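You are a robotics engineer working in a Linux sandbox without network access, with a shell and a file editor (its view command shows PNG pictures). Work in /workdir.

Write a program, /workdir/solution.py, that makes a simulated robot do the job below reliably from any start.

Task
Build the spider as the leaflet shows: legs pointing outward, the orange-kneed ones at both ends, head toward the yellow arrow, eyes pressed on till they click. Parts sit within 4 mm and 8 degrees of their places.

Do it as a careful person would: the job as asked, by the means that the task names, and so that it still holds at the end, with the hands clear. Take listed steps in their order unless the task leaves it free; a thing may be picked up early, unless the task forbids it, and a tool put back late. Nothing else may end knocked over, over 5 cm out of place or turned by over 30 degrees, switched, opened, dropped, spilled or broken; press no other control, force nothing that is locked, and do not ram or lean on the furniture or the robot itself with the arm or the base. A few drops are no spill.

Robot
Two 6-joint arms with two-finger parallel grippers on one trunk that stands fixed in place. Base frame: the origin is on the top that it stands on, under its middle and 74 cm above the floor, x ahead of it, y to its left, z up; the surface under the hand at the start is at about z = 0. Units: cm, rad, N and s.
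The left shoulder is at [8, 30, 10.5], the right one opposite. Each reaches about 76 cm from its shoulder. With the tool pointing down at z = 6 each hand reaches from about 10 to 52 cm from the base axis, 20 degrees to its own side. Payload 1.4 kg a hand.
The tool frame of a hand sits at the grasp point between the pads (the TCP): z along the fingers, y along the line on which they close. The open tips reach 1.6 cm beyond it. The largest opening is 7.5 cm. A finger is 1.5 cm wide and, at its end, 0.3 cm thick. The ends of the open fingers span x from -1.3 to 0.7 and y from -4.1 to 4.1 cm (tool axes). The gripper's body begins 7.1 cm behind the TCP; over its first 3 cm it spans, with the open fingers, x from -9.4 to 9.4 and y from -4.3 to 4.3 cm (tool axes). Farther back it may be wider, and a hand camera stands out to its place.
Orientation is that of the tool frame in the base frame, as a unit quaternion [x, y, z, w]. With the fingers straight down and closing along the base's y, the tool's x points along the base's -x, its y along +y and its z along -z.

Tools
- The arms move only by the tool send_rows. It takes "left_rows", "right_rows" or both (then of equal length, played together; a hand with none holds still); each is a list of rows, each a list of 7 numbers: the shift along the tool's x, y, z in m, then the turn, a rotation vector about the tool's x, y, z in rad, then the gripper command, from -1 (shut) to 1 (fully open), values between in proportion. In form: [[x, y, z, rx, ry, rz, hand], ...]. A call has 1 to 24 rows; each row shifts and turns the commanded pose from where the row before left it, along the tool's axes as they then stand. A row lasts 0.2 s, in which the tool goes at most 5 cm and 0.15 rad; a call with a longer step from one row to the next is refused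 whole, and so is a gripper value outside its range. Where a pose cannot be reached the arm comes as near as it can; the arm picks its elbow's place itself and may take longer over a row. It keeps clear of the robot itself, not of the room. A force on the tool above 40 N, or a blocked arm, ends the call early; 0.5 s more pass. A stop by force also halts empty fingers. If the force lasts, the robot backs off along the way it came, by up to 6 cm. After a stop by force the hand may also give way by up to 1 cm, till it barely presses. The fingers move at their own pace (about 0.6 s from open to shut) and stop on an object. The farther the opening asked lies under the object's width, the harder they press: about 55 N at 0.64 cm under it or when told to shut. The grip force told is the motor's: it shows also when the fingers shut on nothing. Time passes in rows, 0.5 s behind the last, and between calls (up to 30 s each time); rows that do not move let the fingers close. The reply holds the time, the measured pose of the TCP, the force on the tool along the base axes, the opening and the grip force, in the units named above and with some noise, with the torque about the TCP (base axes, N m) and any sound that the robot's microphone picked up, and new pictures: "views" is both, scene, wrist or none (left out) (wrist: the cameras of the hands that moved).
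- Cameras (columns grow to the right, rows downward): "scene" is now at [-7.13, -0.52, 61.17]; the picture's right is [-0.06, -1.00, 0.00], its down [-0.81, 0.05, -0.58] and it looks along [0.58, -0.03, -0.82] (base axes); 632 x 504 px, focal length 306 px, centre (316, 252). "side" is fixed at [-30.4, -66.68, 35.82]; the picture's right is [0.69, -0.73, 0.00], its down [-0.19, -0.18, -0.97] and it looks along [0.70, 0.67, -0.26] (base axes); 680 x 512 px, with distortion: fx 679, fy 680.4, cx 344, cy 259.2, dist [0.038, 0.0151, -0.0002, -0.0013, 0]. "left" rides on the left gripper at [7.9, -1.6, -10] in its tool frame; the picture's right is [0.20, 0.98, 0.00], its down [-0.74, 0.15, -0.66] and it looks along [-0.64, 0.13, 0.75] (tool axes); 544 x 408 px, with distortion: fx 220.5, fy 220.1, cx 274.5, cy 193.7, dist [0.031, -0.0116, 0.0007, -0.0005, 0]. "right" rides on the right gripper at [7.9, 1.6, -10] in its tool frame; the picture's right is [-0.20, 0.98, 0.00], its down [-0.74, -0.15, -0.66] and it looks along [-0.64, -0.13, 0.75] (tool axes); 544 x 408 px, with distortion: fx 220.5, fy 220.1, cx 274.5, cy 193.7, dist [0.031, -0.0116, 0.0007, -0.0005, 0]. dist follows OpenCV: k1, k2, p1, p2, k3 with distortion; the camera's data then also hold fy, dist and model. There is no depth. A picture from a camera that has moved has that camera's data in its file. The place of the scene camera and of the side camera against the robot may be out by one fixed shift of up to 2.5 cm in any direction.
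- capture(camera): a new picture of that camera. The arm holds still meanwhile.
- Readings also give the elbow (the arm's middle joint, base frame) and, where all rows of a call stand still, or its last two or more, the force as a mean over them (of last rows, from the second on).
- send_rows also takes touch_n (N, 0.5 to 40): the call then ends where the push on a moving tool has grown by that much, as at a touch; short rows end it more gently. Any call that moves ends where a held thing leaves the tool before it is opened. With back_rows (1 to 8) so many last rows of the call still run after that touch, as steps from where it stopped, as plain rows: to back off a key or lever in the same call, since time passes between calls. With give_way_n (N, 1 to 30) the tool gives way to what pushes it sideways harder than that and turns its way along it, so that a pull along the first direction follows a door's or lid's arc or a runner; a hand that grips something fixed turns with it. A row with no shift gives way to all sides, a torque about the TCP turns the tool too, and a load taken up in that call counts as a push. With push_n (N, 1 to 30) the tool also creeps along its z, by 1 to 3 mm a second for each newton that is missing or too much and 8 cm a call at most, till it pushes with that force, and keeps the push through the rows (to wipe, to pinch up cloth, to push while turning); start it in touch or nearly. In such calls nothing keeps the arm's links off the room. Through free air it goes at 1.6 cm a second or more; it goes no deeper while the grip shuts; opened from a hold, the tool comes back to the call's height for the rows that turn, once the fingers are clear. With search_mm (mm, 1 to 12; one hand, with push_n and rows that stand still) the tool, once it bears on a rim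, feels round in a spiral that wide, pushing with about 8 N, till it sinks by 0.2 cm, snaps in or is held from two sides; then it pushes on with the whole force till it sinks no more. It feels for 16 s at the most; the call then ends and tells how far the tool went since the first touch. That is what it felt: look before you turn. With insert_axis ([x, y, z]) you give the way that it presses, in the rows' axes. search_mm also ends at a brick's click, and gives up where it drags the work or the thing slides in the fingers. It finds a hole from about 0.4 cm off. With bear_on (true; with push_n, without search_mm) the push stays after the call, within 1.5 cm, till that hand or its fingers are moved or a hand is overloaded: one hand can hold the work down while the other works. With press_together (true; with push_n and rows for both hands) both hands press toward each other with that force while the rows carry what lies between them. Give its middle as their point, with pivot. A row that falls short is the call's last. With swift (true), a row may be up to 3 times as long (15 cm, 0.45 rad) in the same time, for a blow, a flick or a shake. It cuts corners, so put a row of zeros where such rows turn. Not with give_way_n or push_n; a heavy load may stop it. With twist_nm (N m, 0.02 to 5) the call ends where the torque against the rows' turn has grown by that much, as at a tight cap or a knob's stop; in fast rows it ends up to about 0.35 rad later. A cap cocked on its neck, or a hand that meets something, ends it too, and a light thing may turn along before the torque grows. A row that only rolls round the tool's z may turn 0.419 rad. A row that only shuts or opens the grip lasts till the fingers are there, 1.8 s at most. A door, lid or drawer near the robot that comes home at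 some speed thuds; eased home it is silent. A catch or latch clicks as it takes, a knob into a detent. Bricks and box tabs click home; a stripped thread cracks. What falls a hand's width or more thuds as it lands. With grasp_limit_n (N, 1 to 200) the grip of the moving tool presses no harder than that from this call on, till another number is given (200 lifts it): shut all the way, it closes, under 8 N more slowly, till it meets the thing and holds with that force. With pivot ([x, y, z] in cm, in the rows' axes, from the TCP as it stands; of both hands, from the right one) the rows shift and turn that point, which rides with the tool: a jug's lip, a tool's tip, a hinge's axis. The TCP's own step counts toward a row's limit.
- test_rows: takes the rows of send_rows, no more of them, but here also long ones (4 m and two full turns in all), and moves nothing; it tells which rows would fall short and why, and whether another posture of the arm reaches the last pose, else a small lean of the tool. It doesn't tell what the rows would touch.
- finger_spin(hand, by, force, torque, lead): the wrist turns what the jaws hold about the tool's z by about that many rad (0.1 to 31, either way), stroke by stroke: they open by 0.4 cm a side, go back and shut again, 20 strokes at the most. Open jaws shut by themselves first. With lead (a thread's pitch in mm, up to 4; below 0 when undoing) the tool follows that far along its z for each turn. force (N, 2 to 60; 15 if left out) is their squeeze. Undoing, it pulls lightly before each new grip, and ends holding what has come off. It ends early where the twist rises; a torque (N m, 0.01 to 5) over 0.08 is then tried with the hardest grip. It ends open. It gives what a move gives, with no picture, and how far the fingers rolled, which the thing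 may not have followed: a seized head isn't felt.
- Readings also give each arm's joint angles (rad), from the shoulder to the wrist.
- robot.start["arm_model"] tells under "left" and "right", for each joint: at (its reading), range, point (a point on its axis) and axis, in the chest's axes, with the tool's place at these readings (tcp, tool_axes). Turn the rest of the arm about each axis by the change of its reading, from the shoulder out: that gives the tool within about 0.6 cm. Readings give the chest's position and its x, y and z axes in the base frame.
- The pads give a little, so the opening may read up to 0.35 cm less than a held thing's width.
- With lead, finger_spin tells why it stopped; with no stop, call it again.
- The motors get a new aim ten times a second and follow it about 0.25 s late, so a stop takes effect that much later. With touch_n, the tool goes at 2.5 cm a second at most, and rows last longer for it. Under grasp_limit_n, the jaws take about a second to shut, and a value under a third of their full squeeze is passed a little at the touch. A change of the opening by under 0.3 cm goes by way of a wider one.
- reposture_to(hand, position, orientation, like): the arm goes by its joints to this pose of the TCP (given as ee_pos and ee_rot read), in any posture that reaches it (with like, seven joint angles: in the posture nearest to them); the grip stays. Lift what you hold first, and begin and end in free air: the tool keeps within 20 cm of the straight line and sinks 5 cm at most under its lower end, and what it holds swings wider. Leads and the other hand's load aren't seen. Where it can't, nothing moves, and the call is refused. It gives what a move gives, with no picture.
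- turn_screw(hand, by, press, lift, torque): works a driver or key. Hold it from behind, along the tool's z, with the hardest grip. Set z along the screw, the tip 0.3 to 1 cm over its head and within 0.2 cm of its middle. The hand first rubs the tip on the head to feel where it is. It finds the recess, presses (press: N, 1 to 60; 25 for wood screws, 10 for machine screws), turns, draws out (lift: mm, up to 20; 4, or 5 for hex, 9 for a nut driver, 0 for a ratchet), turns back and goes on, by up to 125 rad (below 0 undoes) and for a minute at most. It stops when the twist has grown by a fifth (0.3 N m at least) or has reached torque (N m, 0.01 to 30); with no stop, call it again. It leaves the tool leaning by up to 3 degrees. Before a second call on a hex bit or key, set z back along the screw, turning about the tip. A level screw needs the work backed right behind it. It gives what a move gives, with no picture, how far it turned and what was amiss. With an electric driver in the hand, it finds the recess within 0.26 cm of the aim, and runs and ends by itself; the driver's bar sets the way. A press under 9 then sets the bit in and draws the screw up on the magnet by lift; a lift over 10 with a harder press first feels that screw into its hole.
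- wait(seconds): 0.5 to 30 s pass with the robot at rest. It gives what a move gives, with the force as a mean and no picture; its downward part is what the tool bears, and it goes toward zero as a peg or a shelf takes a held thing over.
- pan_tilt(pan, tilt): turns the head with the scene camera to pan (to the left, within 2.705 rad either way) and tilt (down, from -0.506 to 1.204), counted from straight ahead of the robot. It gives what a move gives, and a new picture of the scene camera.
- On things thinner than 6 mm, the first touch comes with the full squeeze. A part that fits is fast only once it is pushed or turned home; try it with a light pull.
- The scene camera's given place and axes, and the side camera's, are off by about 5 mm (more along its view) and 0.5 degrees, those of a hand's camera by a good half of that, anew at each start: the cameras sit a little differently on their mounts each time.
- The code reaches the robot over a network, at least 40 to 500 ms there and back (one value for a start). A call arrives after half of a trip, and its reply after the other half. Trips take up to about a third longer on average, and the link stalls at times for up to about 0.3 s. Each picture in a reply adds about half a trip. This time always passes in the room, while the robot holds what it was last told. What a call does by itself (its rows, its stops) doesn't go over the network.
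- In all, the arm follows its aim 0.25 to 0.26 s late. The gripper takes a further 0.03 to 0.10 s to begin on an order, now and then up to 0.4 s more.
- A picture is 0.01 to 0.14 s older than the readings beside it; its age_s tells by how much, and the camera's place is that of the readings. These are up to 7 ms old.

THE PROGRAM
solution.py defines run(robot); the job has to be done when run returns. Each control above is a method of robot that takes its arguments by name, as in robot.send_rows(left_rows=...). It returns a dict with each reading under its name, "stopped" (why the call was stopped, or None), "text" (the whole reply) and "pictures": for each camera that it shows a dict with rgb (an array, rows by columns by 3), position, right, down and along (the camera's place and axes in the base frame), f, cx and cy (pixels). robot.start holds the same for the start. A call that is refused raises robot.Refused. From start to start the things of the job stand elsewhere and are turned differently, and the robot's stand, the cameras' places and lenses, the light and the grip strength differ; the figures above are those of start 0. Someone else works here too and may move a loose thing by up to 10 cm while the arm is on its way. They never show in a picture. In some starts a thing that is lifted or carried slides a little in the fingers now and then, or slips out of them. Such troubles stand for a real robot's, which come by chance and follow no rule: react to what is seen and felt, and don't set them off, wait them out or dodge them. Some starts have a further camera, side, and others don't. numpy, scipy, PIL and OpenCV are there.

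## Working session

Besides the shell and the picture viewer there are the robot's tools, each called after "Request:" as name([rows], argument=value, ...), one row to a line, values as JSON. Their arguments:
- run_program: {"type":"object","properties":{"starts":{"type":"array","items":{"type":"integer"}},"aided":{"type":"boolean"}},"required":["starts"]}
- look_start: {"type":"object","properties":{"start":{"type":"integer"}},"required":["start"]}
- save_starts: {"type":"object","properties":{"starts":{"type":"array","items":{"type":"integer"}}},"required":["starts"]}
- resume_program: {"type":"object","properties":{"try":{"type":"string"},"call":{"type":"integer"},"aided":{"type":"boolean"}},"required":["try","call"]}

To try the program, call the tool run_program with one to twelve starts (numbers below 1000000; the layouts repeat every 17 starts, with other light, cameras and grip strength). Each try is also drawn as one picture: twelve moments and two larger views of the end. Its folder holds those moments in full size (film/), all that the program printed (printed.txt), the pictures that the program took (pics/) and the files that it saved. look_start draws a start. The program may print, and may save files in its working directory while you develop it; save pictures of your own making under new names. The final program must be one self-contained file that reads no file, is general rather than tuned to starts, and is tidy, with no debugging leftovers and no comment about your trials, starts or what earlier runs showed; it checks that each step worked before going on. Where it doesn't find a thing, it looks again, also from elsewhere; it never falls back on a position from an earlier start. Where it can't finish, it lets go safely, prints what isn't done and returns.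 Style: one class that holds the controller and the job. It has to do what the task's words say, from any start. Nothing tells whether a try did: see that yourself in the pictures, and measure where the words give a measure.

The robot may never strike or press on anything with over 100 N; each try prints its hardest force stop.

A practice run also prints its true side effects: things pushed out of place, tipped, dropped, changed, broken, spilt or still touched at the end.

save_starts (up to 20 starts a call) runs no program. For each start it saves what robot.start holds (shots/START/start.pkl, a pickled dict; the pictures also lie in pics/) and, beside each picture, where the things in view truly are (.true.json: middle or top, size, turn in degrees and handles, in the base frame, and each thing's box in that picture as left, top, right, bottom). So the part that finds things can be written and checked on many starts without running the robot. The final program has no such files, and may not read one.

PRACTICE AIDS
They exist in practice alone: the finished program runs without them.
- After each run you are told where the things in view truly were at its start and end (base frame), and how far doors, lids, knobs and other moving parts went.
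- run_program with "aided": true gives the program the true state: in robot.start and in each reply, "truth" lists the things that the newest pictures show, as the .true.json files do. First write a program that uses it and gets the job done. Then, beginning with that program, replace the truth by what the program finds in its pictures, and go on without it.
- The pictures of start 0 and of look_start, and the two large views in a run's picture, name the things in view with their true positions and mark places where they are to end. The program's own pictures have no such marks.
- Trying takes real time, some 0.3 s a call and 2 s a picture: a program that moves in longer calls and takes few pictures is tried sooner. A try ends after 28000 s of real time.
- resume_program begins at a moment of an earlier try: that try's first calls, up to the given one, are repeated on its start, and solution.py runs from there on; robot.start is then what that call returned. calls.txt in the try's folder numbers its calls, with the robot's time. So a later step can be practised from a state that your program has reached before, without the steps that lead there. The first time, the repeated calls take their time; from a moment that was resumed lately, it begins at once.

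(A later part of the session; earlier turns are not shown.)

```bash
cd /workdir/src; cat a_head.py b_shapes.py b2_models.py c_class.py
```

```text
"""Builds the spider prop: abdomen, eight legs, head and two eyes, in the leaflet's order.

The web printed on the board is the yardstick by which both arms and their cameras are
calibrated. Parts are found by fitting their shapes to pictures from several sides: where they lie,
in the fingers above their socket, and once they are let go. Poses are 4x4 matrices in the base
frame and lengths are in cm.
"""
from itertools import islice
from types import SimpleNamespace as Record

import cv2
import numpy as np
from scipy import ndimage
from scipy.optimize import least_squares
from scipy.spatial import ConvexHull
from scipy.spatial.distance import cdist
from scipy.spatial.transform import Rotation

PALE, DARK, RED, ORANGE, YELLOW, PURPLE, WOOD, UNSEEN = range(8)
UP = np.array([0, 0, 1.0])
norm = np.linalg.norm


# ---------------------------------------------------------------------------------- geometry

def frame(rot=np.eye(3), pos=(0, 0, 0)):
    rot, pos = np.asarray(rot, float), np.asarray(pos, float)
    pose = np.zeros(np.broadcast_shapes(rot.shape[:-2], pos.shape[:-1]) + (4, 4))
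    pose[..., :3, :3], pose[..., :3, 3], pose[..., 3, 3] = rot, pos, 1
    return pose


def shift(x=0, y=0, z=0):
    return frame(pos=np.stack(np.broadcast_arrays(x, y, z), -1))


def twist(vector):
    """The pose for a shift and a rotation vector, given as six numbers."""
    vector = np.asarray(vector, float)
    rot = Rotation.from_rotvec(vector[..., 3:].reshape(-1, 3)).as_matrix()
    return frame(rot.reshape(vector.shape[:-1] + (3, 3)), vector[..., :3])


def untwist(pose):
    return np.concatenate([pose[..., :3, 3], Rotation.from_matrix(pose[..., :3, :3]).as_rotvec()], -1)


def turn(axis, degrees):
    return twist(np.multiply.outer(np.radians(degrees), np.eye(6)[3 + "xyz".index(axis)]))


def inverse(pose):
    back = np.swapaxes(pose[..., :3, :3], -1, -2)
    return frame(back, -(back @ pose[..., :3, 3:])[..., 0])


def moved(pose, points):
    """Points, or spheres as x, y, z and radius, carried along by one pose or by many."""
    points = np.atleast_2d(points)
    out = np.empty(pose.shape[:-2] + points.shape)
    out[..., :3] = points[:, :3] @ np.swapaxes(pose[..., :3, :3], -1, -2) + pose[..., None, :3, 3]
    out[..., 3:] = points[:, 3:]
    return out


def unit(vectors):
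    return vectors / np.maximum(norm(vectors, axis=-1, keepdims=True), 1e-9)


def pointing(z, y=(0.001, 1, 0.002)):
    """The orientation with the given z axis whose y axis is nearest to the given one."""
    z = unit(np.asarray(z, float))
    x = unit(np.cross(y, z))
    return np.stack([x, np.cross(z, x), z], -1)


def angle(a, b):
    return np.degrees(np.arccos(np.clip((unit(a) * unit(b)).sum(-1), -1, 1)))


def lattice(*axes):
    return np.stack(np.meshgrid(*axes, indexing="ij"), -1).reshape(-1, len(axes)).astype(float)


def directions(count):
    """Unit vectors spread evenly over the sphere."""
    z, around = 1 - (2 * np.arange(count) + 1) / count, np.arange(count) * np.pi * (3 - 5 ** 0.5)
    return np.c_[np.sqrt(1 - z * z) * np.cos(around), np.sqrt(1 - z * z) * np.sin(around), z]


def trace(origin, rays, things):
    """What each unit ray meets first: the numbers of the thing and of its solid, and its colour."""
    depth = np.full(len(rays), np.inf)
    found = np.tile([-1, -1, WOOD], (len(rays), 1))
    for i, (pose, solids) in enumerate(things):
        start, ways = (origin - pose[:3, 3]) @ pose[:3, :3], rays @ pose[:3, :3]
        offsets = np.array([s.centre for s in solids]) - start
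        reach = (offsets ** 2).sum(1) - np.array([s.radius for s in solids]) ** 2
        near = np.maximum(ways @ offsets.T, 0) ** 2 > reach
        for j in np.flatnonzero(near.any(0)):
            rows, planes = np.flatnonzero(near[:, j]), solids[j].planes
            slope = ways[rows] @ planes[:, :3].T + 1e-12
            cross = -(planes[:, :3] @ start + planes[:, 3]) / slope
            enter = np.where(slope < 0, cross, 0).max(1)
            hit = (enter < np.where(slope > 0, cross, np.inf).min(1)) & (enter < depth[rows])
            depth[rows[hit]], found[rows[hit]] = enter[hit], (i, j, solids[j].colour)
    return found.T


# ------------------------------------------------------------------------------------ shapes

def solid(colour, *points):
    """The convex hull of some points."""
    hull = ConvexHull(np.vstack(points))
    corners = hull.points[hull.vertices]
    centre = (corners.min(0) + corners.max(0)) / 2
    return Record(colour=colour, corners=corners, centre=centre, radius=norm(corners - centre, axis=1).max(),
                  planes=np.unique(hull.equations.round(5), axis=0), faces=hull.points[hull.simplices],
                  normals=hull.equations[:, :3])


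def block(colour, pose, half):
    return solid(colour, moved(pose, lattice(*[(-size, size) for size in half])))


def ball(centre, radii, count=70):
    return centre + directions(count) * radii


def oval(a, b, z, y=0, power=2, count=24):
    around = np.arange(count) * 2 * np.pi / count
    rim = np.c_[np.cos(around), np.sin(around)]
    return np.c_[rim / norm(rim, power, axis=1, keepdims=True) * (a, b) + (0, y), np.full(count, z)]


def square(half, z):
    return lattice([-half, half], [-half, half], [z])


def rod(a, b, radius_a, radius_b):
    way = np.subtract(b, a)
    ends = np.r_[oval(radius_a, radius_a, 0, count=16), oval(radius_b, radius_b, norm(way), count=16)]
    return moved(frame(pointing(way), a), ends)


def beads(a, b, radius_a, radius_b, count):
    return np.linspace([*a, radius_a], [*b, radius_b], count)


BOARD_TOP = 1.6
BOARD_RIM = np.vstack([lattice([-15, 15], [-11.5, 11.5]), lattice([-10.5, 10.5], [-16, 16])])
LEG_SOCKETS = [shift(side * x, y, 5.2) @ turn("z", 90 - side * (90 - heading))
               for x, y, heading in ((1.66, 3.01, 52.5), (2.12, 1.04, 17), (2.12, -1.04, -17), (1.66, -3.01, -52.5))
               for side in (1, -1)]
ABDOMEN_SOCKET = shift(0, 9.9, 3.45)
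HEAD_SOCKET = shift(0, -7, 3.65)
STUDS = [shift(1.18, 0, 2.62), shift(-1.18, 0, 2.62)]
BOARD_SOLIDS = [
    solid(PURPLE, *(np.c_[BOARD_RIM, np.full(8, z)] for z in (0, BOARD_TOP))),
    solid(UNSEEN, oval(3.2, 4.5, BOARD_TOP, power=2.3), oval(3.3, 4.6, 4.2, power=2.3), oval(3, 4.3, 5.05, power=2.3)),
    solid(UNSEEN, moved(ABDOMEN_SOCKET, np.r_[square(1.08, 0), square(1.08, -2)])),
    solid(UNSEEN, moved(HEAD_SOCKET, np.r_[square(0.97, 0), square(0.97, -2)]))]
STAND_SOCKETS = shift(0, np.array([-6.3, -2.1, 2.1, 6.3]), 4.8)
STAND_BOXES = {side: [(np.eye(4), (16, 8.5, 1.2)), (np.eye(4), (1.7, 8.5, 3)), (np.eye(4), (1, 7.3, 4.8)),
                      (shift(-10, 3.9 * side), (1.5, 1.5, 3.2))] for side in (1, -1)}
STAND_SOLIDS = {side: [block(WOOD, *box) for box in boxes] for side, boxes in STAND_BOXES.items()}

# A finger in sections: z, least x, greatest x and thickness, in the tool's axes.
FINGER = np.array([[1.6, -0.4, 0.3, 0.2], [1.2, -0.9, 0.6, 0.3], [0.6, -1.6, 0.65, 0.45], [0, -2.1, 0.75, 0.55],
                   [-1, -3, 0.8, 0.9], [-2, -3.8, 0.8, 1.35], [-3, -5, 0.8, 1.75], [-4, -6.5, 0.8, 2.15],
                   [-5, -8.8, 0.8, 2.45], [-6, -9.4, 0.8, 2.55], [-7.6, -9.4, 0.8, 2.55]])
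HAND_SOLIDS = [solid(DARK, lattice([-9.6, 1], [-4.7, 4.7], [-10, -5.9])),
               solid(DARK, rod((-4.4, 0, -9), (-4.4, 0, -21), 3.2, 4.5))]
CAMERA_SOLIDS = [solid(DARK, rod((-2, 0, -12), (11, 0, -11), 1.5, 4))]
HAND_SPHERES = np.vstack([lattice([-8.2, -5.6, -3, -0.4], [-3.2, 0, 3.2], [-7.8], [2.3]),
                          lattice([-8.2], [-3, 0, 3], [-9.8], [2.1]),
                          beads((-4.4, 0, -11), (-4.4, 0, -14), 3.7, 3.9, 2)])


def finger_solids(side):
    corners = [lattice([low, high], [0, side * thick], [z]) for z, low, high, thick in FINGER]
    return [solid(DARK, *corners[:7]), solid(DARK, *corners[6:])]


def finger_spheres():
    """Spheres that fill the finger on the +y side when it is shut, with more to spare toward its root."""
    rows = []
    for z, low, high, thick in FINGER:
        half, spare = thick / 2, np.clip(-0.08 * z, 0, 0.4)
        rows.append(beads((low + half, half + spare, min(z, 1.5)), (high - half, half + spare, min(z, 1.5)),
                          half + spare, half + spare, 2 if z > 1.5 else 4))
    return np.vstack(rows)


def web_lines():
    """Points on the printed web and the way in which its threads run there."""
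    threads = []
    along = np.linspace(0.15, 0.85, 5)
    for spoke in np.radians(np.arange(15, 360, 30)):
        threads.append(np.outer(np.arange(4.7, 17, 0.75), [np.cos(spoke), np.sin(spoke)]))
        around = spoke + np.radians(30) * along
        sag = 1 - 0.019 * np.sin(np.pi * along) - 0.212 * along * (1 - along)
        threads += [(3.6 + 2.25 * ring) * np.c_[sag * np.cos(around), sag * np.sin(around)] for ring in range(1, 7)]
    threads = [np.c_[thread * (1, 32 / 30), np.full(len(thread), BOARD_TOP)] for thread in threads]
    points, ways = np.vstack(threads), np.vstack([np.gradient(thread, axis=0) for thread in threads])
    inside = beyond_board(points) < -0.4
    return points[inside], unit(ways[inside])


def beyond_board(points):
    x, y = np.abs(points[..., 0]), np.abs(points[..., 1])
    return np.max([x - 15, y - 16, (x + y - 26.5) / 2 ** 0.5], axis=0)


def pinches(centre, across, width, depths, cost=0.0):
    """Poses of the tool that pinch a point along a line, from all round; each with its width and its cost."""
    around = frame(pointing(across, (0.001, 0, 1)), centre) @ turn("x", [90, -90])[:, None] @ turn("y", np.arange(0, 360, 15))
    return [(pose @ shift(0.15, 0, depth - 1.6), width, cost + 1.5 * (depths[0] - depth))
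            for pose in around.reshape(-1, 4, 4) for depth in depths]


def make_shape(name, solids, spheres, centre, peg, rests, grasps, spins=(0,)):
    """A kind of part, with its origin where it meets its seat. It can lie with any of its rests pointing down."""
    poses, widths, costs = map(np.array, zip(*grasps))
    hand = np.concatenate([moved(poses @ shift(y=side * (widths / 2 + 0.15)), FINGER_SPHERES * (1, side, 1, 1))
                           for side in (1, -1)] + [moved(poses, HAND_SPHERES)], 1)
    clear = np.ones(len(poses), bool)
    for piece in solids:
        owners, inside = np.repeat(np.arange(len(poses)), hand.shape[1]), hand.reshape(-1, 4)
        for plane in np.random.default_rng(0).permutation(piece.planes):
            behind = inside[:, :3] @ plane[:3] + plane[3] < 0.9 * inside[:, 3]
            owners, inside = owners[behind], inside[behind]
        clear[owners] = False
    corners = np.vstack([s.corners for s in solids])
    rests = inverse(frame(pointing(-np.array(rests, float), (0.002, 1, 0.0001))))
    bulk = lattice(*(np.arange(low - 1.2, high + 1.3, 0.33) for low, high in zip(corners.min(0), corners.max(0))))
    outside = (cdist(bulk, spheres[:, :3]) - spheres[:, 3]).min(1)
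    bulk, outside = bulk[outside < 1.3], outside[outside < 1.3]
    picks = np.random.default_rng(0)
    core = picks.choice(bulk[outside < -0.15], 600)
    core = core[np.any([(core @ s.planes[:, :3].T + s.planes[:, 3]).max(1) < -0.2 for s in solids if s.colour != PALE], axis=0)]
    lies = rests if rests[:, 2, 2].max() > 0.9 else np.r_[rests, [shift(z=-corners[:, 2].min())] * 4]
    return Record(name=name, bulk=bulk, core=core[:50], halo=picks.choice(bulk[np.abs(outside - 0.7) < 0.1], 50), lies=lies,
                  solids=solids, spheres=spheres, centre=np.array(centre, float), peg=peg, corners=corners,
                  colour=solids[0].colour, radius=norm(corners - centre, axis=1).max(), spins=turn("z", spins),
                  rests=shift(z=-moved(rests, corners)[..., 2].min(1)) @ rests,
                  grasps=poses[clear], widths=widths[clear], costs=costs[clear])


def peg_solid(half):
    return solid(PALE, square(half, 0), square(half, -1.45), square(half - 0.1, -1.6))


def leg_shape(name, colour, knee, ankle, foot):
    hip, knee, ankle, foot = (np.array([x, 0, z]) for x, z in ((0, 0.92), knee, ankle, (foot, -3.4)))
    solids = [solid(DARK, rod((0, 0, 0), (0, 0, 1.25), 0.62, 0.6)), solid(DARK, rod(hip, knee, 0.61, 0.61)),
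              solid(colour, ball(knee, 0.77)), solid(DARK, rod(knee, ankle, 0.62, 0.5)), solid(colour, ball(ankle, 0.6)),
              solid(DARK, rod(ankle, foot, 0.5, 0.21), ball(foot, 0.21, 20)), peg_solid(0.41)]
    spheres = np.r_[beads((0, 0, -1.2), (0, 0, 0.2), 0.5, 0.6, 3), beads(hip, knee, 0.65, 0.75, 9),
                    beads(knee, ankle, 0.7, 0.6, 8)[1:], beads(ankle, foot, 0.55, 0.25, 9)[1:]]
    grasps = []
    for a, b, share, cost in ((hip, knee, 0.45, 0), (hip, knee, 0.65, 0.6), (knee, ankle, 0.35, 3)):
        for roll in range(-75, 91, 15):
            across = Rotation.from_rotvec(np.radians(roll) * unit(b - a)).apply([0, 1, 0])
            grasps += pinches(a + share * (b - a), across, 1.2, (1.3, 0.45), cost + abs(roll) / 15)
    return make_shape(name, solids, spheres, (knee[0], 0, 2.5), 1.6, [(0.03, 1, 0), (0.03, -1, 0)], grasps)


def abdomen_shape():
    centre, radii = np.array([0, 0, 2.94]), np.array([2.88, 4.81, 2.8])
    solids = [solid(DARK, ball(centre, radii, 300)), solid(DARK, oval(1.13, 1.13, 0), oval(1.13, 1.13, 1.2)), peg_solid(0.63)]
    for mirror in np.array([[1, 1, 1], [-1, 1, 1]]):
        solids.append(solid(PALE, rod((0.5, 4.2, 2.77), (0.5, 5.6, 2.57), 0.42, 0.17) * mirror))
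        for apex, half, slope in ((-0.8, 1.32, 0.91), (1.06, 1.63, 0.77), (2.83, 1.32, 0.86)):
            x, back = lattice(np.linspace(0, half, 5), [0, 0.63]).T
            flat = np.c_[x, apex - back - slope * x]
            chevron = np.c_[flat, radii[2] * np.sqrt(1 - ((flat / radii[:2]) ** 2).sum(1)) + 0.03] * mirror
            solids.append(solid(ORANGE, centre + chevron, centre + 0.97 * chevron))
    spheres = np.r_[[[0, y, 2.94, r] for y, r in ((0, 2.88), (1.6, 2.62), (-1.6, 2.62), (2.9, 1.93), (-2.9, 1.93), (5, 0.8))],
                    beads((0, 0, -1), (0, 0, 0.6), 0.75, 1.2, 3)]
    rolled = {roll: np.array([np.cos(np.radians(roll)), 0, np.sin(np.radians(roll))]) for roll in range(-90, 211, 15)}
    grasps = sum((pinches(centre, rolled[roll], 5.7, (2, 0.9), abs(roll) / 45) for roll in range(-75, 91, 15)), [])
    return make_shape("abdomen", solids, spheres, centre, 1.6, [rolled[roll] for roll in (-90, *range(-30, 211, 30))], grasps)


def head_shape():
    rings = ((1.3, 0), (2.3, 0.83), (2.4, 2.14), (2.21, 2.62))
    solids = [solid(DARK, *(oval(a, 0.8 * a, z, power=2.6) for a, z in rings)), peg_solid(0.52)]
    spheres = [beads((0, 0, -1.1), (0, 0, -0.3), 0.62, 0.7, 2)]
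    for mirror in np.array([[1, 1, 1], [-1, 1, 1]]):
        root, bend, tip, stud = mirror * np.array([(0.9, -1.4, 1.2), (1, -2.85, 0.85), (0.75, -3.3, -1.05), STUDS[0][:3, 3]])
        solids += [solid(PALE, rod(root, bend, 0.5, 0.47)), solid(PALE, rod(bend, tip, 0.47, 0.06)),
                   solid(PALE, stud + np.r_[oval(0.39, 0.39, -0.2), oval(0.39, 0.39, 0.81), oval(0.29, 0.29, 0.93)])]
        spheres += [lattice([1.1 * mirror[0]], [-0.6, 0.6], [1.4], [1.32]), [[*stud[:2], 3.1, 0.45]],
                    beads(root, bend, 0.5, 0.5, 3)[1:], beads(bend, tip, 0.5, 0.15, 4)[1:]]
    centre = (0, 0, 1.5)
    grasps = (pinches(centre, (1, 0, 0), 4.75, (1.2, 0.6)) + pinches((0, 0, 2), (0, 1, 0), 3.8, (0.8, 0.3), 2)
              + pinches(centre, (1, 0.5, 0), 4.65, (1.2, 0.6), 2) + pinches(centre, (1, -0.5, 0), 4.65, (1.2, 0.6), 2)
              + pinches((0, 0, -0.9), (1, 0, 0), 1.05, (0.6,), 4) + pinches((0, 0, -0.9), (0, 1, 0), 1.05, (0.6,), 4))
    rests = [(0, -0.19, -0.98), (0, 0.87, -0.48), (0, 1, -0.05), (0, 0.5, 0.86), (0, -0.5, 0.86),
             (1, 0, -0.1), (-1, 0, -0.1), (0.8, 0, -0.6), (-0.8, 0, -0.6)]
    return make_shape("head", solids, np.vstack(spheres), centre, 1.6, rests, grasps)


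def eye_shape():
    dome = [oval(0.83 * np.cos(a), 0.83 * np.cos(a), 1.16 + 0.78 * np.sin(a)) for a in np.radians([0, 20, 40, 60, 78])]
    spins = np.arange(0, 360, 30)
    grasps = sum((pinches((0, 0, 0.8), across, 1.62, (0.55,)) for across in turn("z", spins[:6])[:, :3, 0]), [])
    grasps += pinches((0, 0, 0.95), (0, 0, 1), 1.9, (0.5,), 4)
    solids = [solid(RED, oval(0.83, 0.83, 0), *dome), solid(DARK, oval(0.42, 0.42, -0.01), oval(0.42, 0.42, 0.01))]
    return make_shape("eye", solids, beads((0, 0, 0.7), (0, 0, 1.1), 0.85, 0.85, 2),
                      (0, 0, 0.95), 0.93, [(0, 0, -1), (1, 0, 0.1), (0.2, 0, 1)], grasps, spins)


FINGER_SOLIDS = {side: finger_solids(side) for side in (1, -1)}
FINGER_SPHERES = finger_spheres()
WEB_POINTS, WEB_WAYS = web_lines()
LONG_LEG = leg_shape("long leg", ORANGE, (4.92, 5.6), (10.47, 2.68), 13.72)
SHORT_LEG = leg_shape("short leg", PALE, (3.92, 4.42), (8.38, 2.1), 11.03)
LEGS = (LONG_LEG, SHORT_LEG)
ABDOMEN, HEAD, EYE = abdomen_shape(), head_shape(), eye_shape()


WIDE = 7.5
AJAR = 2.6
FAR = 3.0
MAP_CORNER = np.array([-10, -100, 0.5])
MAP_SIZE = np.array([75, 200, 11])


class SpiderBuilder:
    """The controller of the two arms, and the job."""

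    def __init__(self, robot):
        self.robot = robot
        self.readings = robot.start
        self.random = np.random.default_rng(0)
        self.arms = [self.make_arm("left"), self.make_arm("right")]
        self.wood = {}
        self.calibrated = False
        self.board = None
        self.fixtures = []
        self.stands = {}
        self.parts = []
        self.free = np.zeros(MAP_SIZE, bool)
        self.clutter = np.zeros(MAP_SIZE)
        self.clicks = 0
        legs = zip([LONG_LEG] * 2 + [SHORT_LEG] * 4 + [LONG_LEG] * 2, LEG_SOCKETS)
        self.steps = [Record(shape=shape, socket=socket, part=None) for shape, socket in
                      [(ABDOMEN, ABDOMEN_SOCKET), *legs, (HEAD, HEAD_SOCKET), *((EYE, stud) for stud in STUDS)]]
```

```bash
cd /workdir/src; cat d_vision.py
```

```text
    # ---------------------------------------------------------------------------- pictures

    def colours(self, view):
        """Sorts the pixels by colour, judged against the table's wood as this camera has seen it so far."""
        image = cv2.GaussianBlur(view.rgb.astype(np.float32), (0, 0), 0.7) + 4
        image[[0, -1]] = image[:, [0, -1]] = 1
        table = self.at(image, self.project(view, lattice(np.arange(5, 55, 1.5), np.arange(-60, 61, 1.5), [0])))
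        r, g, b = table.T
        table = table[(g > 1.1 * b) & (g < 1.6 * b) & (np.abs(r / g - 1.05) < 0.14) & (g > 70)]
        seen = self.wood.setdefault(view.camera, [])
        if len(table) > 150:
            seen.append(np.percentile(table, 60, axis=0))
        wood = np.median(seen[-9:], axis=0) if seen else np.array([135, 128, 104])
        r, g, b = (image / wood * (1.06, 1, 0.81)).transpose(2, 0, 1)
        hue = (g - b) / np.maximum(r - b, 1e-3)
        hollow = r < 0.62 * cv2.morphologyEx(r, cv2.MORPH_CLOSE, np.ones((17, 17)))
        vivid = (np.minimum(g, b) < 0.55 * r) & (r > np.where(hue < 0.17, 0.28, 0.36)) & ~hollow
        woody = (g > 1.11 * b) & (np.abs(r / g - 1.06) < 0.13)
        purple = (b > 1.1 * g) & (b > 0.97 * r) & (b > 0.48)
        lit = 1.0 * (woody & (g > 0.27))
        light = (cv2.blur(g * lit, (25, 25)) + 0.02) / (cv2.blur(lit, (25, 25)) + 0.02)
        dark = g < np.where(woody, np.clip(0.6 * light, 0.29, 0.4), 0.57)
        tests = [vivid & (hue < 0.17), vivid & (hue < 0.55), vivid, purple, dark, woody]
        labels = np.select(tests, [RED, ORANGE, YELLOW, PURPLE, DARK, WOOD], PALE).astype(np.uint8)
        labels[[0, -1]] = labels[:, [0, -1]] = UNSEEN
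        return labels

    @staticmethod
    def distort(view, a, b):
        k1, k2, p1, p2, k3 = view.dist
        r2 = np.minimum(a * a + b * b, 3.5)
        gain = 1 + r2 * (k1 + r2 * (k2 + r2 * k3))
        return a * gain + 2 * p1 * a * b + p2 * (r2 + 2 * a * a), b * gain + p1 * (r2 + 2 * b * b) + 2 * p2 * a * b

    def project(self, view, points):
        local = (points - view.pose[:3, 3]) @ view.pose[:3, :3]
        slope = np.clip(local[..., :2] / np.maximum(local[..., 2:], 1e-3), -5, 5)
        return np.stack(self.distort(view, slope[..., 0], slope[..., 1]), -1) * view.focal + view.centre

    def rays(self, view, pixels):
        slope = wanted = (pixels - view.centre) / view.focal
        for _ in range(3):
            slope = slope + wanted - np.stack(self.distort(view, *slope.T), -1)
        return unit(np.c_[slope, np.ones(len(slope))]) @ view.pose[:3, :3].T

    @staticmethod
    def at(image, pixels):
        """The nearest pixels' values; beyond the picture, those of its rim."""
        index = np.rint(pixels).astype(int)
        return image[np.clip(index[..., 1], 0, image.shape[0] - 1), np.clip(index[..., 0], 0, image.shape[1] - 1)]

    @staticmethod
    def between(image, pixels):
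        return ndimage.map_coordinates(image, [pixels[..., 1], pixels[..., 0]], np.float32, order=1, mode="nearest")

    def covered(self, view, things, step=4):
        """The mask of the pixels in which some things show, a little widened."""
        height, width = view.labels.shape
        columns, rows = np.arange(step / 2, width, step), np.arange(step / 2, height, step)
        hit = trace(view.pose[:3, 3], self.rays(view, lattice(columns, rows)), things)[0] >= 0
        mask = cv2.dilate(hit.reshape(len(columns), -1).T.astype(np.uint8), np.ones((3, 3)))
        return cv2.resize(mask, (width, height), interpolation=cv2.INTER_NEAREST) > 0

    def arm_things(self, arm, camera):
        """An arm as it now stands in a camera's way."""
        tool, spine = self.tool(arm), self.spine(arm, self.posture(arm))
        links = list(zip(spine, spine[1:], (4.8, 5.5, 5.5, 5.5)))[:2 if arm.name == camera else 4]
        return [(tool, HAND_SOLIDS + (CAMERA_SOLIDS if arm.name != camera else [])),
                *((tool @ shift(y=side * self.opening(arm) / 2), FINGER_SOLIDS[side]) for side in (1, -1)),
                (np.eye(4), [solid(UNSEEN, ball(a, radius, 24), ball(b, radius, 24)) for a, b, radius in links])]

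    def robot_things(self, camera):
        return [thing for arm in self.arms for thing in self.arm_things(arm, camera)]

    def make_view(self, camera, picture, pose):
        view = Record(camera=camera, pose=pose, play=0.1, rgb=np.asarray(picture["rgb"]), robot=self.robot_things(camera),
                      focal=np.array([picture["f"], picture.get("fy", picture["f"])]),
                      centre=np.array([picture["cx"], picture["cy"]]), dist=picture.get("dist", np.zeros(5)))
        view.labels = self.colours(view)
        grey = cv2.GaussianBlur(view.rgb[..., 1].astype(np.float32), (0, 0), 0.7)
        view.grain = 0.8 + 3 * np.median(np.abs(np.diff(grey))[view.labels[:, 1:] != DARK])
        view.clear = np.where(self.covered(view, view.robot), np.uint8(UNSEEN), view.labels)
        return view

    @staticmethod
    def camera_pose(picture):
        axes = np.array([picture["right"], picture["down"], picture["along"]]).T
        return frame(Rotation.from_matrix(axes).as_matrix(), picture["position"])

    def look(self, arm):
        """A picture from a hand's camera. Where it shows the web, that tells where the hand truly is."""
        picture = self.robot.capture(camera=arm.name)["pictures"][arm.name]
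        read = self.joints(arm, arm.seat @ self.camera_pose(picture) @ inverse(arm.given_mount))
        arm.slack = np.zeros(6)
        view = self.make_view(arm.name, picture, self.forward(arm, read + arm.bias) @ arm.mount)
        board, threads = self.sight_web(view, rough=not self.calibrated and len(arm.sightings) < 6)
        if board is not None:
            from_board = inverse(board) @ view.pose
            if threads > 120 and not self.calibrated:
                arm.sightings.append((read, from_board))
                self.calibrate()
            view.pose, view.play = self.board @ from_board, 0.03
            arm.slack = np.nan_to_num(self.joints(arm, view.pose @ inverse(arm.mount)) - read - arm.bias)
            view.robot = self.robot_things(arm.name)
        view.read = read  #DEV
        return view

    # ----------------------------------------------------------------------------- fitting

    def climb(self, score, poses, spread, centre=(0, 0, 0), rounds=14, keep=1, trials=400):
        """Improves poses by random steps about a point of theirs, dropping the worse ones on the way."""
        values, pivot = score(poses), frame(pos=centre)
        for size, count in zip(np.geomspace(1, 0.12, rounds), np.geomspace(len(poses), min(keep, len(poses)), rounds)):
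            steps = self.random.normal(size=(len(poses), max(trials // len(poses), 6), 6)) * spread * size
            steps *= self.random.random(steps.shape) < 0.6
            tried = (poses @ pivot)[:, None] @ twist(steps) @ inverse(pivot)
            got = score(tried.reshape(-1, 4, 4)).reshape(len(poses), -1)
            better = got.max(1) > values
            poses = np.where(better[:, None, None], tried[np.arange(len(poses)), got.argmax(1)], poses)
            values = np.maximum(values, got.max(1))
            order = np.argsort(-values)[:round(count)]
            poses, values = poses[order], values[order]
        return poses, values

    @staticmethod
    def peak(strength, guide, offsets):
        """Along each row: where the strength peaks next to the guide's greatest value, and that value."""
        rows, last = np.arange(len(guide)), len(offsets) - 2
        index = np.clip((guide * np.exp(-0.7 * (offsets / offsets[-1]) ** 2)).argmax(1), 1, last)
        value = guide[rows, index]
        for _ in range(2):
            near = strength[rows[:, None], index[:, None] + [-1, 0, 1]]
            index = np.clip(index + near.argmax(1) - 1, 1, last)
        before, top, after = (strength[rows, index + k] for k in (-1, 0, 1))
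        fine = np.clip(0.5 * (before - after) / np.minimum(before - 2 * top + after, -1e-6), -1, 1)
        return offsets[index] + fine * (offsets[1] - offsets[0]), value

    def adjust(self, pose, matches, expected, doubt, scale, centre=(0, 0, 0)):
        """The pose that lays points on the lines in which they were seen, held to an expected pose by its doubt;
        and by how many pixels each picture has to slide for that, within its play."""
        pivot = frame(pos=centre)
        slopes, gaps, doubt = [], [], list(doubt)
        for own, (view, points, normals, offsets, play) in zip(np.eye(len(matches)), matches):
            pixels = self.project(view, moved(pose, points))
            nudged = self.project(view, moved(pose @ frame(pos=np.eye(3) * 1e-3), points))
            slope = ((nudged - pixels) * normals).sum(-1).T / 1e-3
            slopes.append(np.c_[slope, np.cross(points - centre, slope), np.kron(own, normals)])
            gaps.append(offsets)
            doubt += [play, play]
        slopes, gaps, hold = np.vstack(slopes), np.concatenate(gaps), np.diag(1 / np.square(doubt))
        back = np.r_[untwist(inverse(pose @ pivot) @ expected @ pivot), np.zeros(2 * len(matches))]
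        step = np.zeros(len(back))
        for width in (8 * scale, 4 * scale, 2 * scale, scale, scale):
            weighted = slopes.T / (1 + ((gaps - slopes @ step) / width) ** 2)
            step = np.linalg.solve(weighted @ slopes + hold, weighted @ gaps + hold @ back)
        return pose @ pivot @ twist(step[:6]) @ inverse(pivot), step[6:].reshape(-1, 2)

    # --------------------------------------------------------------- board and calibration

    def board_score(self, view):
        """A function that tells how well poses of the board explain a picture's colours."""
        points = lattice(np.arange(-21, 22, 1.5), np.arange(-21, 22, 1.5), [BOARD_TOP])
        points += self.random.uniform(-0.7, 0.7, points.shape) * (1, 1, 0)
        points = points[norm(points[:, :2], axis=1) > 7]
        worth = np.zeros((len(points), 8))
        worth[:, PURPLE] = np.where(beyond_board(points) < 0, 1, -1)
        worth[:, WOOD] = np.where(beyond_board(points) < 0, -1, 0)
        body = np.r_[oval(2.9, 4.2, 4, count=16), oval(0.5, 2, 5, count=8)]
        arrow = lattice([-0.5, 0, 0.5], [-13.2, -13.7, -14.2], [BOARD_TOP])
        marks = np.zeros((len(body) + len(arrow), 8))
        marks[:, PURPLE], marks[:len(body), DARK], marks[len(body):, YELLOW] = -1, 1, 4
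        points, worth = np.r_[points, body, arrow], np.r_[worth, marks]
        return lambda poses: worth[np.arange(len(points)), self.at(view.clear, self.project(view, moved(poses, points)))].sum(-1)

    def sight_web(self, view, rough):
        """The board's pose as this picture shows it, or None, and on how many points of the web that rests."""
        purple = cv2.blur((view.clear == PURPLE).astype(np.float32), (7, 7)) > 0.5
        purple &= cv2.dilate(np.isin(view.clear, (DARK, UNSEEN, YELLOW)).astype(np.uint8), np.ones((7, 7))) == 0
        if purple.sum() < 3000:
            return None, 0
        green = np.log(view.rgb[..., 1].astype(np.float32) + 10)
        ridges = cv2.GaussianBlur(green, (0, 0), 0.8) - cv2.GaussianBlur(green, (0, 0), 2.5)
        starts, doubt = [self.board], np.repeat([0.2, 0.007], 3)
        if rough:
            outline = self.board_score(view)
            soft = cv2.GaussianBlur(np.clip(ridges, -0.02, 0.04) * purple, (0, 0), 1.3)
            poses, _ = self.climb(outline, np.tile(self.board, (12, 1, 1)), [3, 3, 1, 0.04, 0.04, 0.08], keep=6)
            starts, _ = self.climb(
                lambda tried: outline(tried) + 40 * self.at(soft, self.project(view, moved(tried, WEB_POINTS))).sum(-1),
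                np.repeat(poses, 4, axis=0), [0.5, 0.5, 0.6, 0.025, 0.025, 0.025], rounds=20, keep=3)
            doubt = np.repeat([2, 0.1], 3)
        for start in starts:
            board = start
            for reach in (5, 4, 3, 2, 2):
                pixels = self.project(view, moved(board, WEB_POINTS))
                shown = self.at(purple, pixels)
                if shown.sum() < 50:
                    break
                pixels, points = pixels[shown], WEB_POINTS[shown]
                ways = unit(self.project(view, moved(board, points + 0.05 * WEB_WAYS[shown])) - pixels)
                normals, offsets = ways[:, ::-1] * (-1, 1), np.arange(-reach, reach + 0.1, 0.5)
                across = pixels[:, None] + offsets[:, None] * normals[:, None]
                profile = np.mean([self.between(ridges, across + k * ways[:, None]) for k in range(-2, 3)], axis=0)
                gaps, height = self.peak(profile, profile, offsets)
                good = height > 0.012
                match = view, points[good], normals[good], gaps[good], 1e-3
                board, _ = self.adjust(board, [match], start, doubt, reach / 8)
            else:
                exact = good & (np.abs(gaps) < 0.7)
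                if exact.mean() > 0.72:
                    return board, exact.sum()
        return None, 0

    def calibrate(self):
        """Finds the board's place and each arm's joint offsets, seat and camera mount from all sightings of the web."""
        sighted = [(arm, *map(np.array, zip(*arm.sightings))) for arm in self.arms if arm.sightings]
        usual = np.r_[np.radians([1, 1, 1, 3, 3, 3]), np.repeat([0.3, 0.006, 0.6], 3), 0.012, 0.012]

        def misfit(values, tolerance):
            self.board, errors = shift(*values[:2]) @ turn("z", values[2]), []
            for (arm, read, from_board), own in zip(sighted, values[3:].reshape(len(sighted), -1)):
                arm.bias, arm.mount = own[:6].copy(), arm.given_mount @ twist(own[6:12])
                arm.seat = frame(pos=arm.base) @ twist([*own[12:], 0]) @ frame(pos=-arm.base)
                camera = self.forward(arm, read + arm.bias) @ arm.mount
                error = (untwist(inverse(camera) @ self.board @ from_board) / np.repeat([0.06, 0.002], 3)).ravel()
                errors += [np.sign(error) * tolerance * np.sqrt(np.log1p((error / tolerance) ** 2)), own / usual]
            return np.concatenate(errors)

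        values = np.r_[self.board[:2, 3], np.degrees(untwist(self.board)[5]), np.zeros(len(usual) * len(sighted))]
        for tolerance in (100, 3):
            values = least_squares(misfit, values, max_nfev=4, x_scale="jac", args=(tolerance,)).x
        misfit(values, 3)

    def find_board(self):
        """Where the scene camera shows the board and its arrow, or None."""
        picture = self.robot.capture(camera="scene")["pictures"]["scene"]
        view = self.make_view("scene", picture, self.camera_pose(picture))
        xs, ys = np.arange(5, 65), np.arange(-75, 76)
        purple = self.at(view.clear, self.project(view, lattice(xs, ys, [BOARD_TOP]))) == PURPLE
        share = ndimage.uniform_filter(purple.reshape(len(xs), -1).astype(float), 29, mode="constant")
        i, j = np.unravel_index(share.argmax(), share.shape)
        poses = shift(xs[i], ys[j]) @ turn("z", np.arange(0, 360, 7.5))
        score = self.board_score(view)
        board = self.climb(score, poses, [2, 2, 0.5, 0, 0, 0.08])[0][0]
        board = self.climb(score, board @ turn("z", [0, 90, 180, 270] * 3), [1, 1, 1, 0, 0, 0.04])[0][0]
        arrow = moved(board, lattice(np.arange(-2, 2.1, 0.4), np.arange(-16, -12, 0.4), [BOARD_TOP]))
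        if share.max() > 0.3 and (self.at(view.labels, self.project(view, arrow)) == YELLOW).sum() > 5:
            return shift(z=-board[2, 3]) @ board
        return None

    def get_bearings(self):
        """Finds the board, turning the head and swinging the arms aside if need be, and calibrates both arms on it."""
        for pan, swing in ((0, 0), (0, 0.7), (0.6, 0.9), (-0.6, 0.9), (0.6, -0.5), (-0.6, -0.5)):
            self.readings = self.robot.pan_tilt(pan=pan, tilt=0.95)
            for arm in self.arms:
                arm.sightings = []
                self.follow(arm, [self.rest(arm) + np.eye(6)[0] * swing * arm.side])
            self.board = self.find_board()
            if self.board is None:
                continue
            for arm in sorted(self.arms, key=lambda arm: norm(arm.base - self.board[:3, 3])):
                postures = [self.rest(arm)]
                while len(arm.sightings) < 10 and len(postures) < len(arm.sightings) + 7:
                    self.look_at(arm, self.board[:3, 3], 24, steep=(48, 90),
                                 merit=lambda q: 2 * np.minimum(cdist(q, postures).min(1), 1.1))
                    postures.append(self.posture(arm))
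                self.park(arm)
            self.calibrated = min(len(arm.sightings) for arm in self.arms) > 4
            if self.calibrated:
                self.fixtures = [block(UNSEEN, *box) for box in self.robot_boxes(plate=0.4)]
                return
        raise RuntimeError("the board with its yellow arrow is not to be seen")
```

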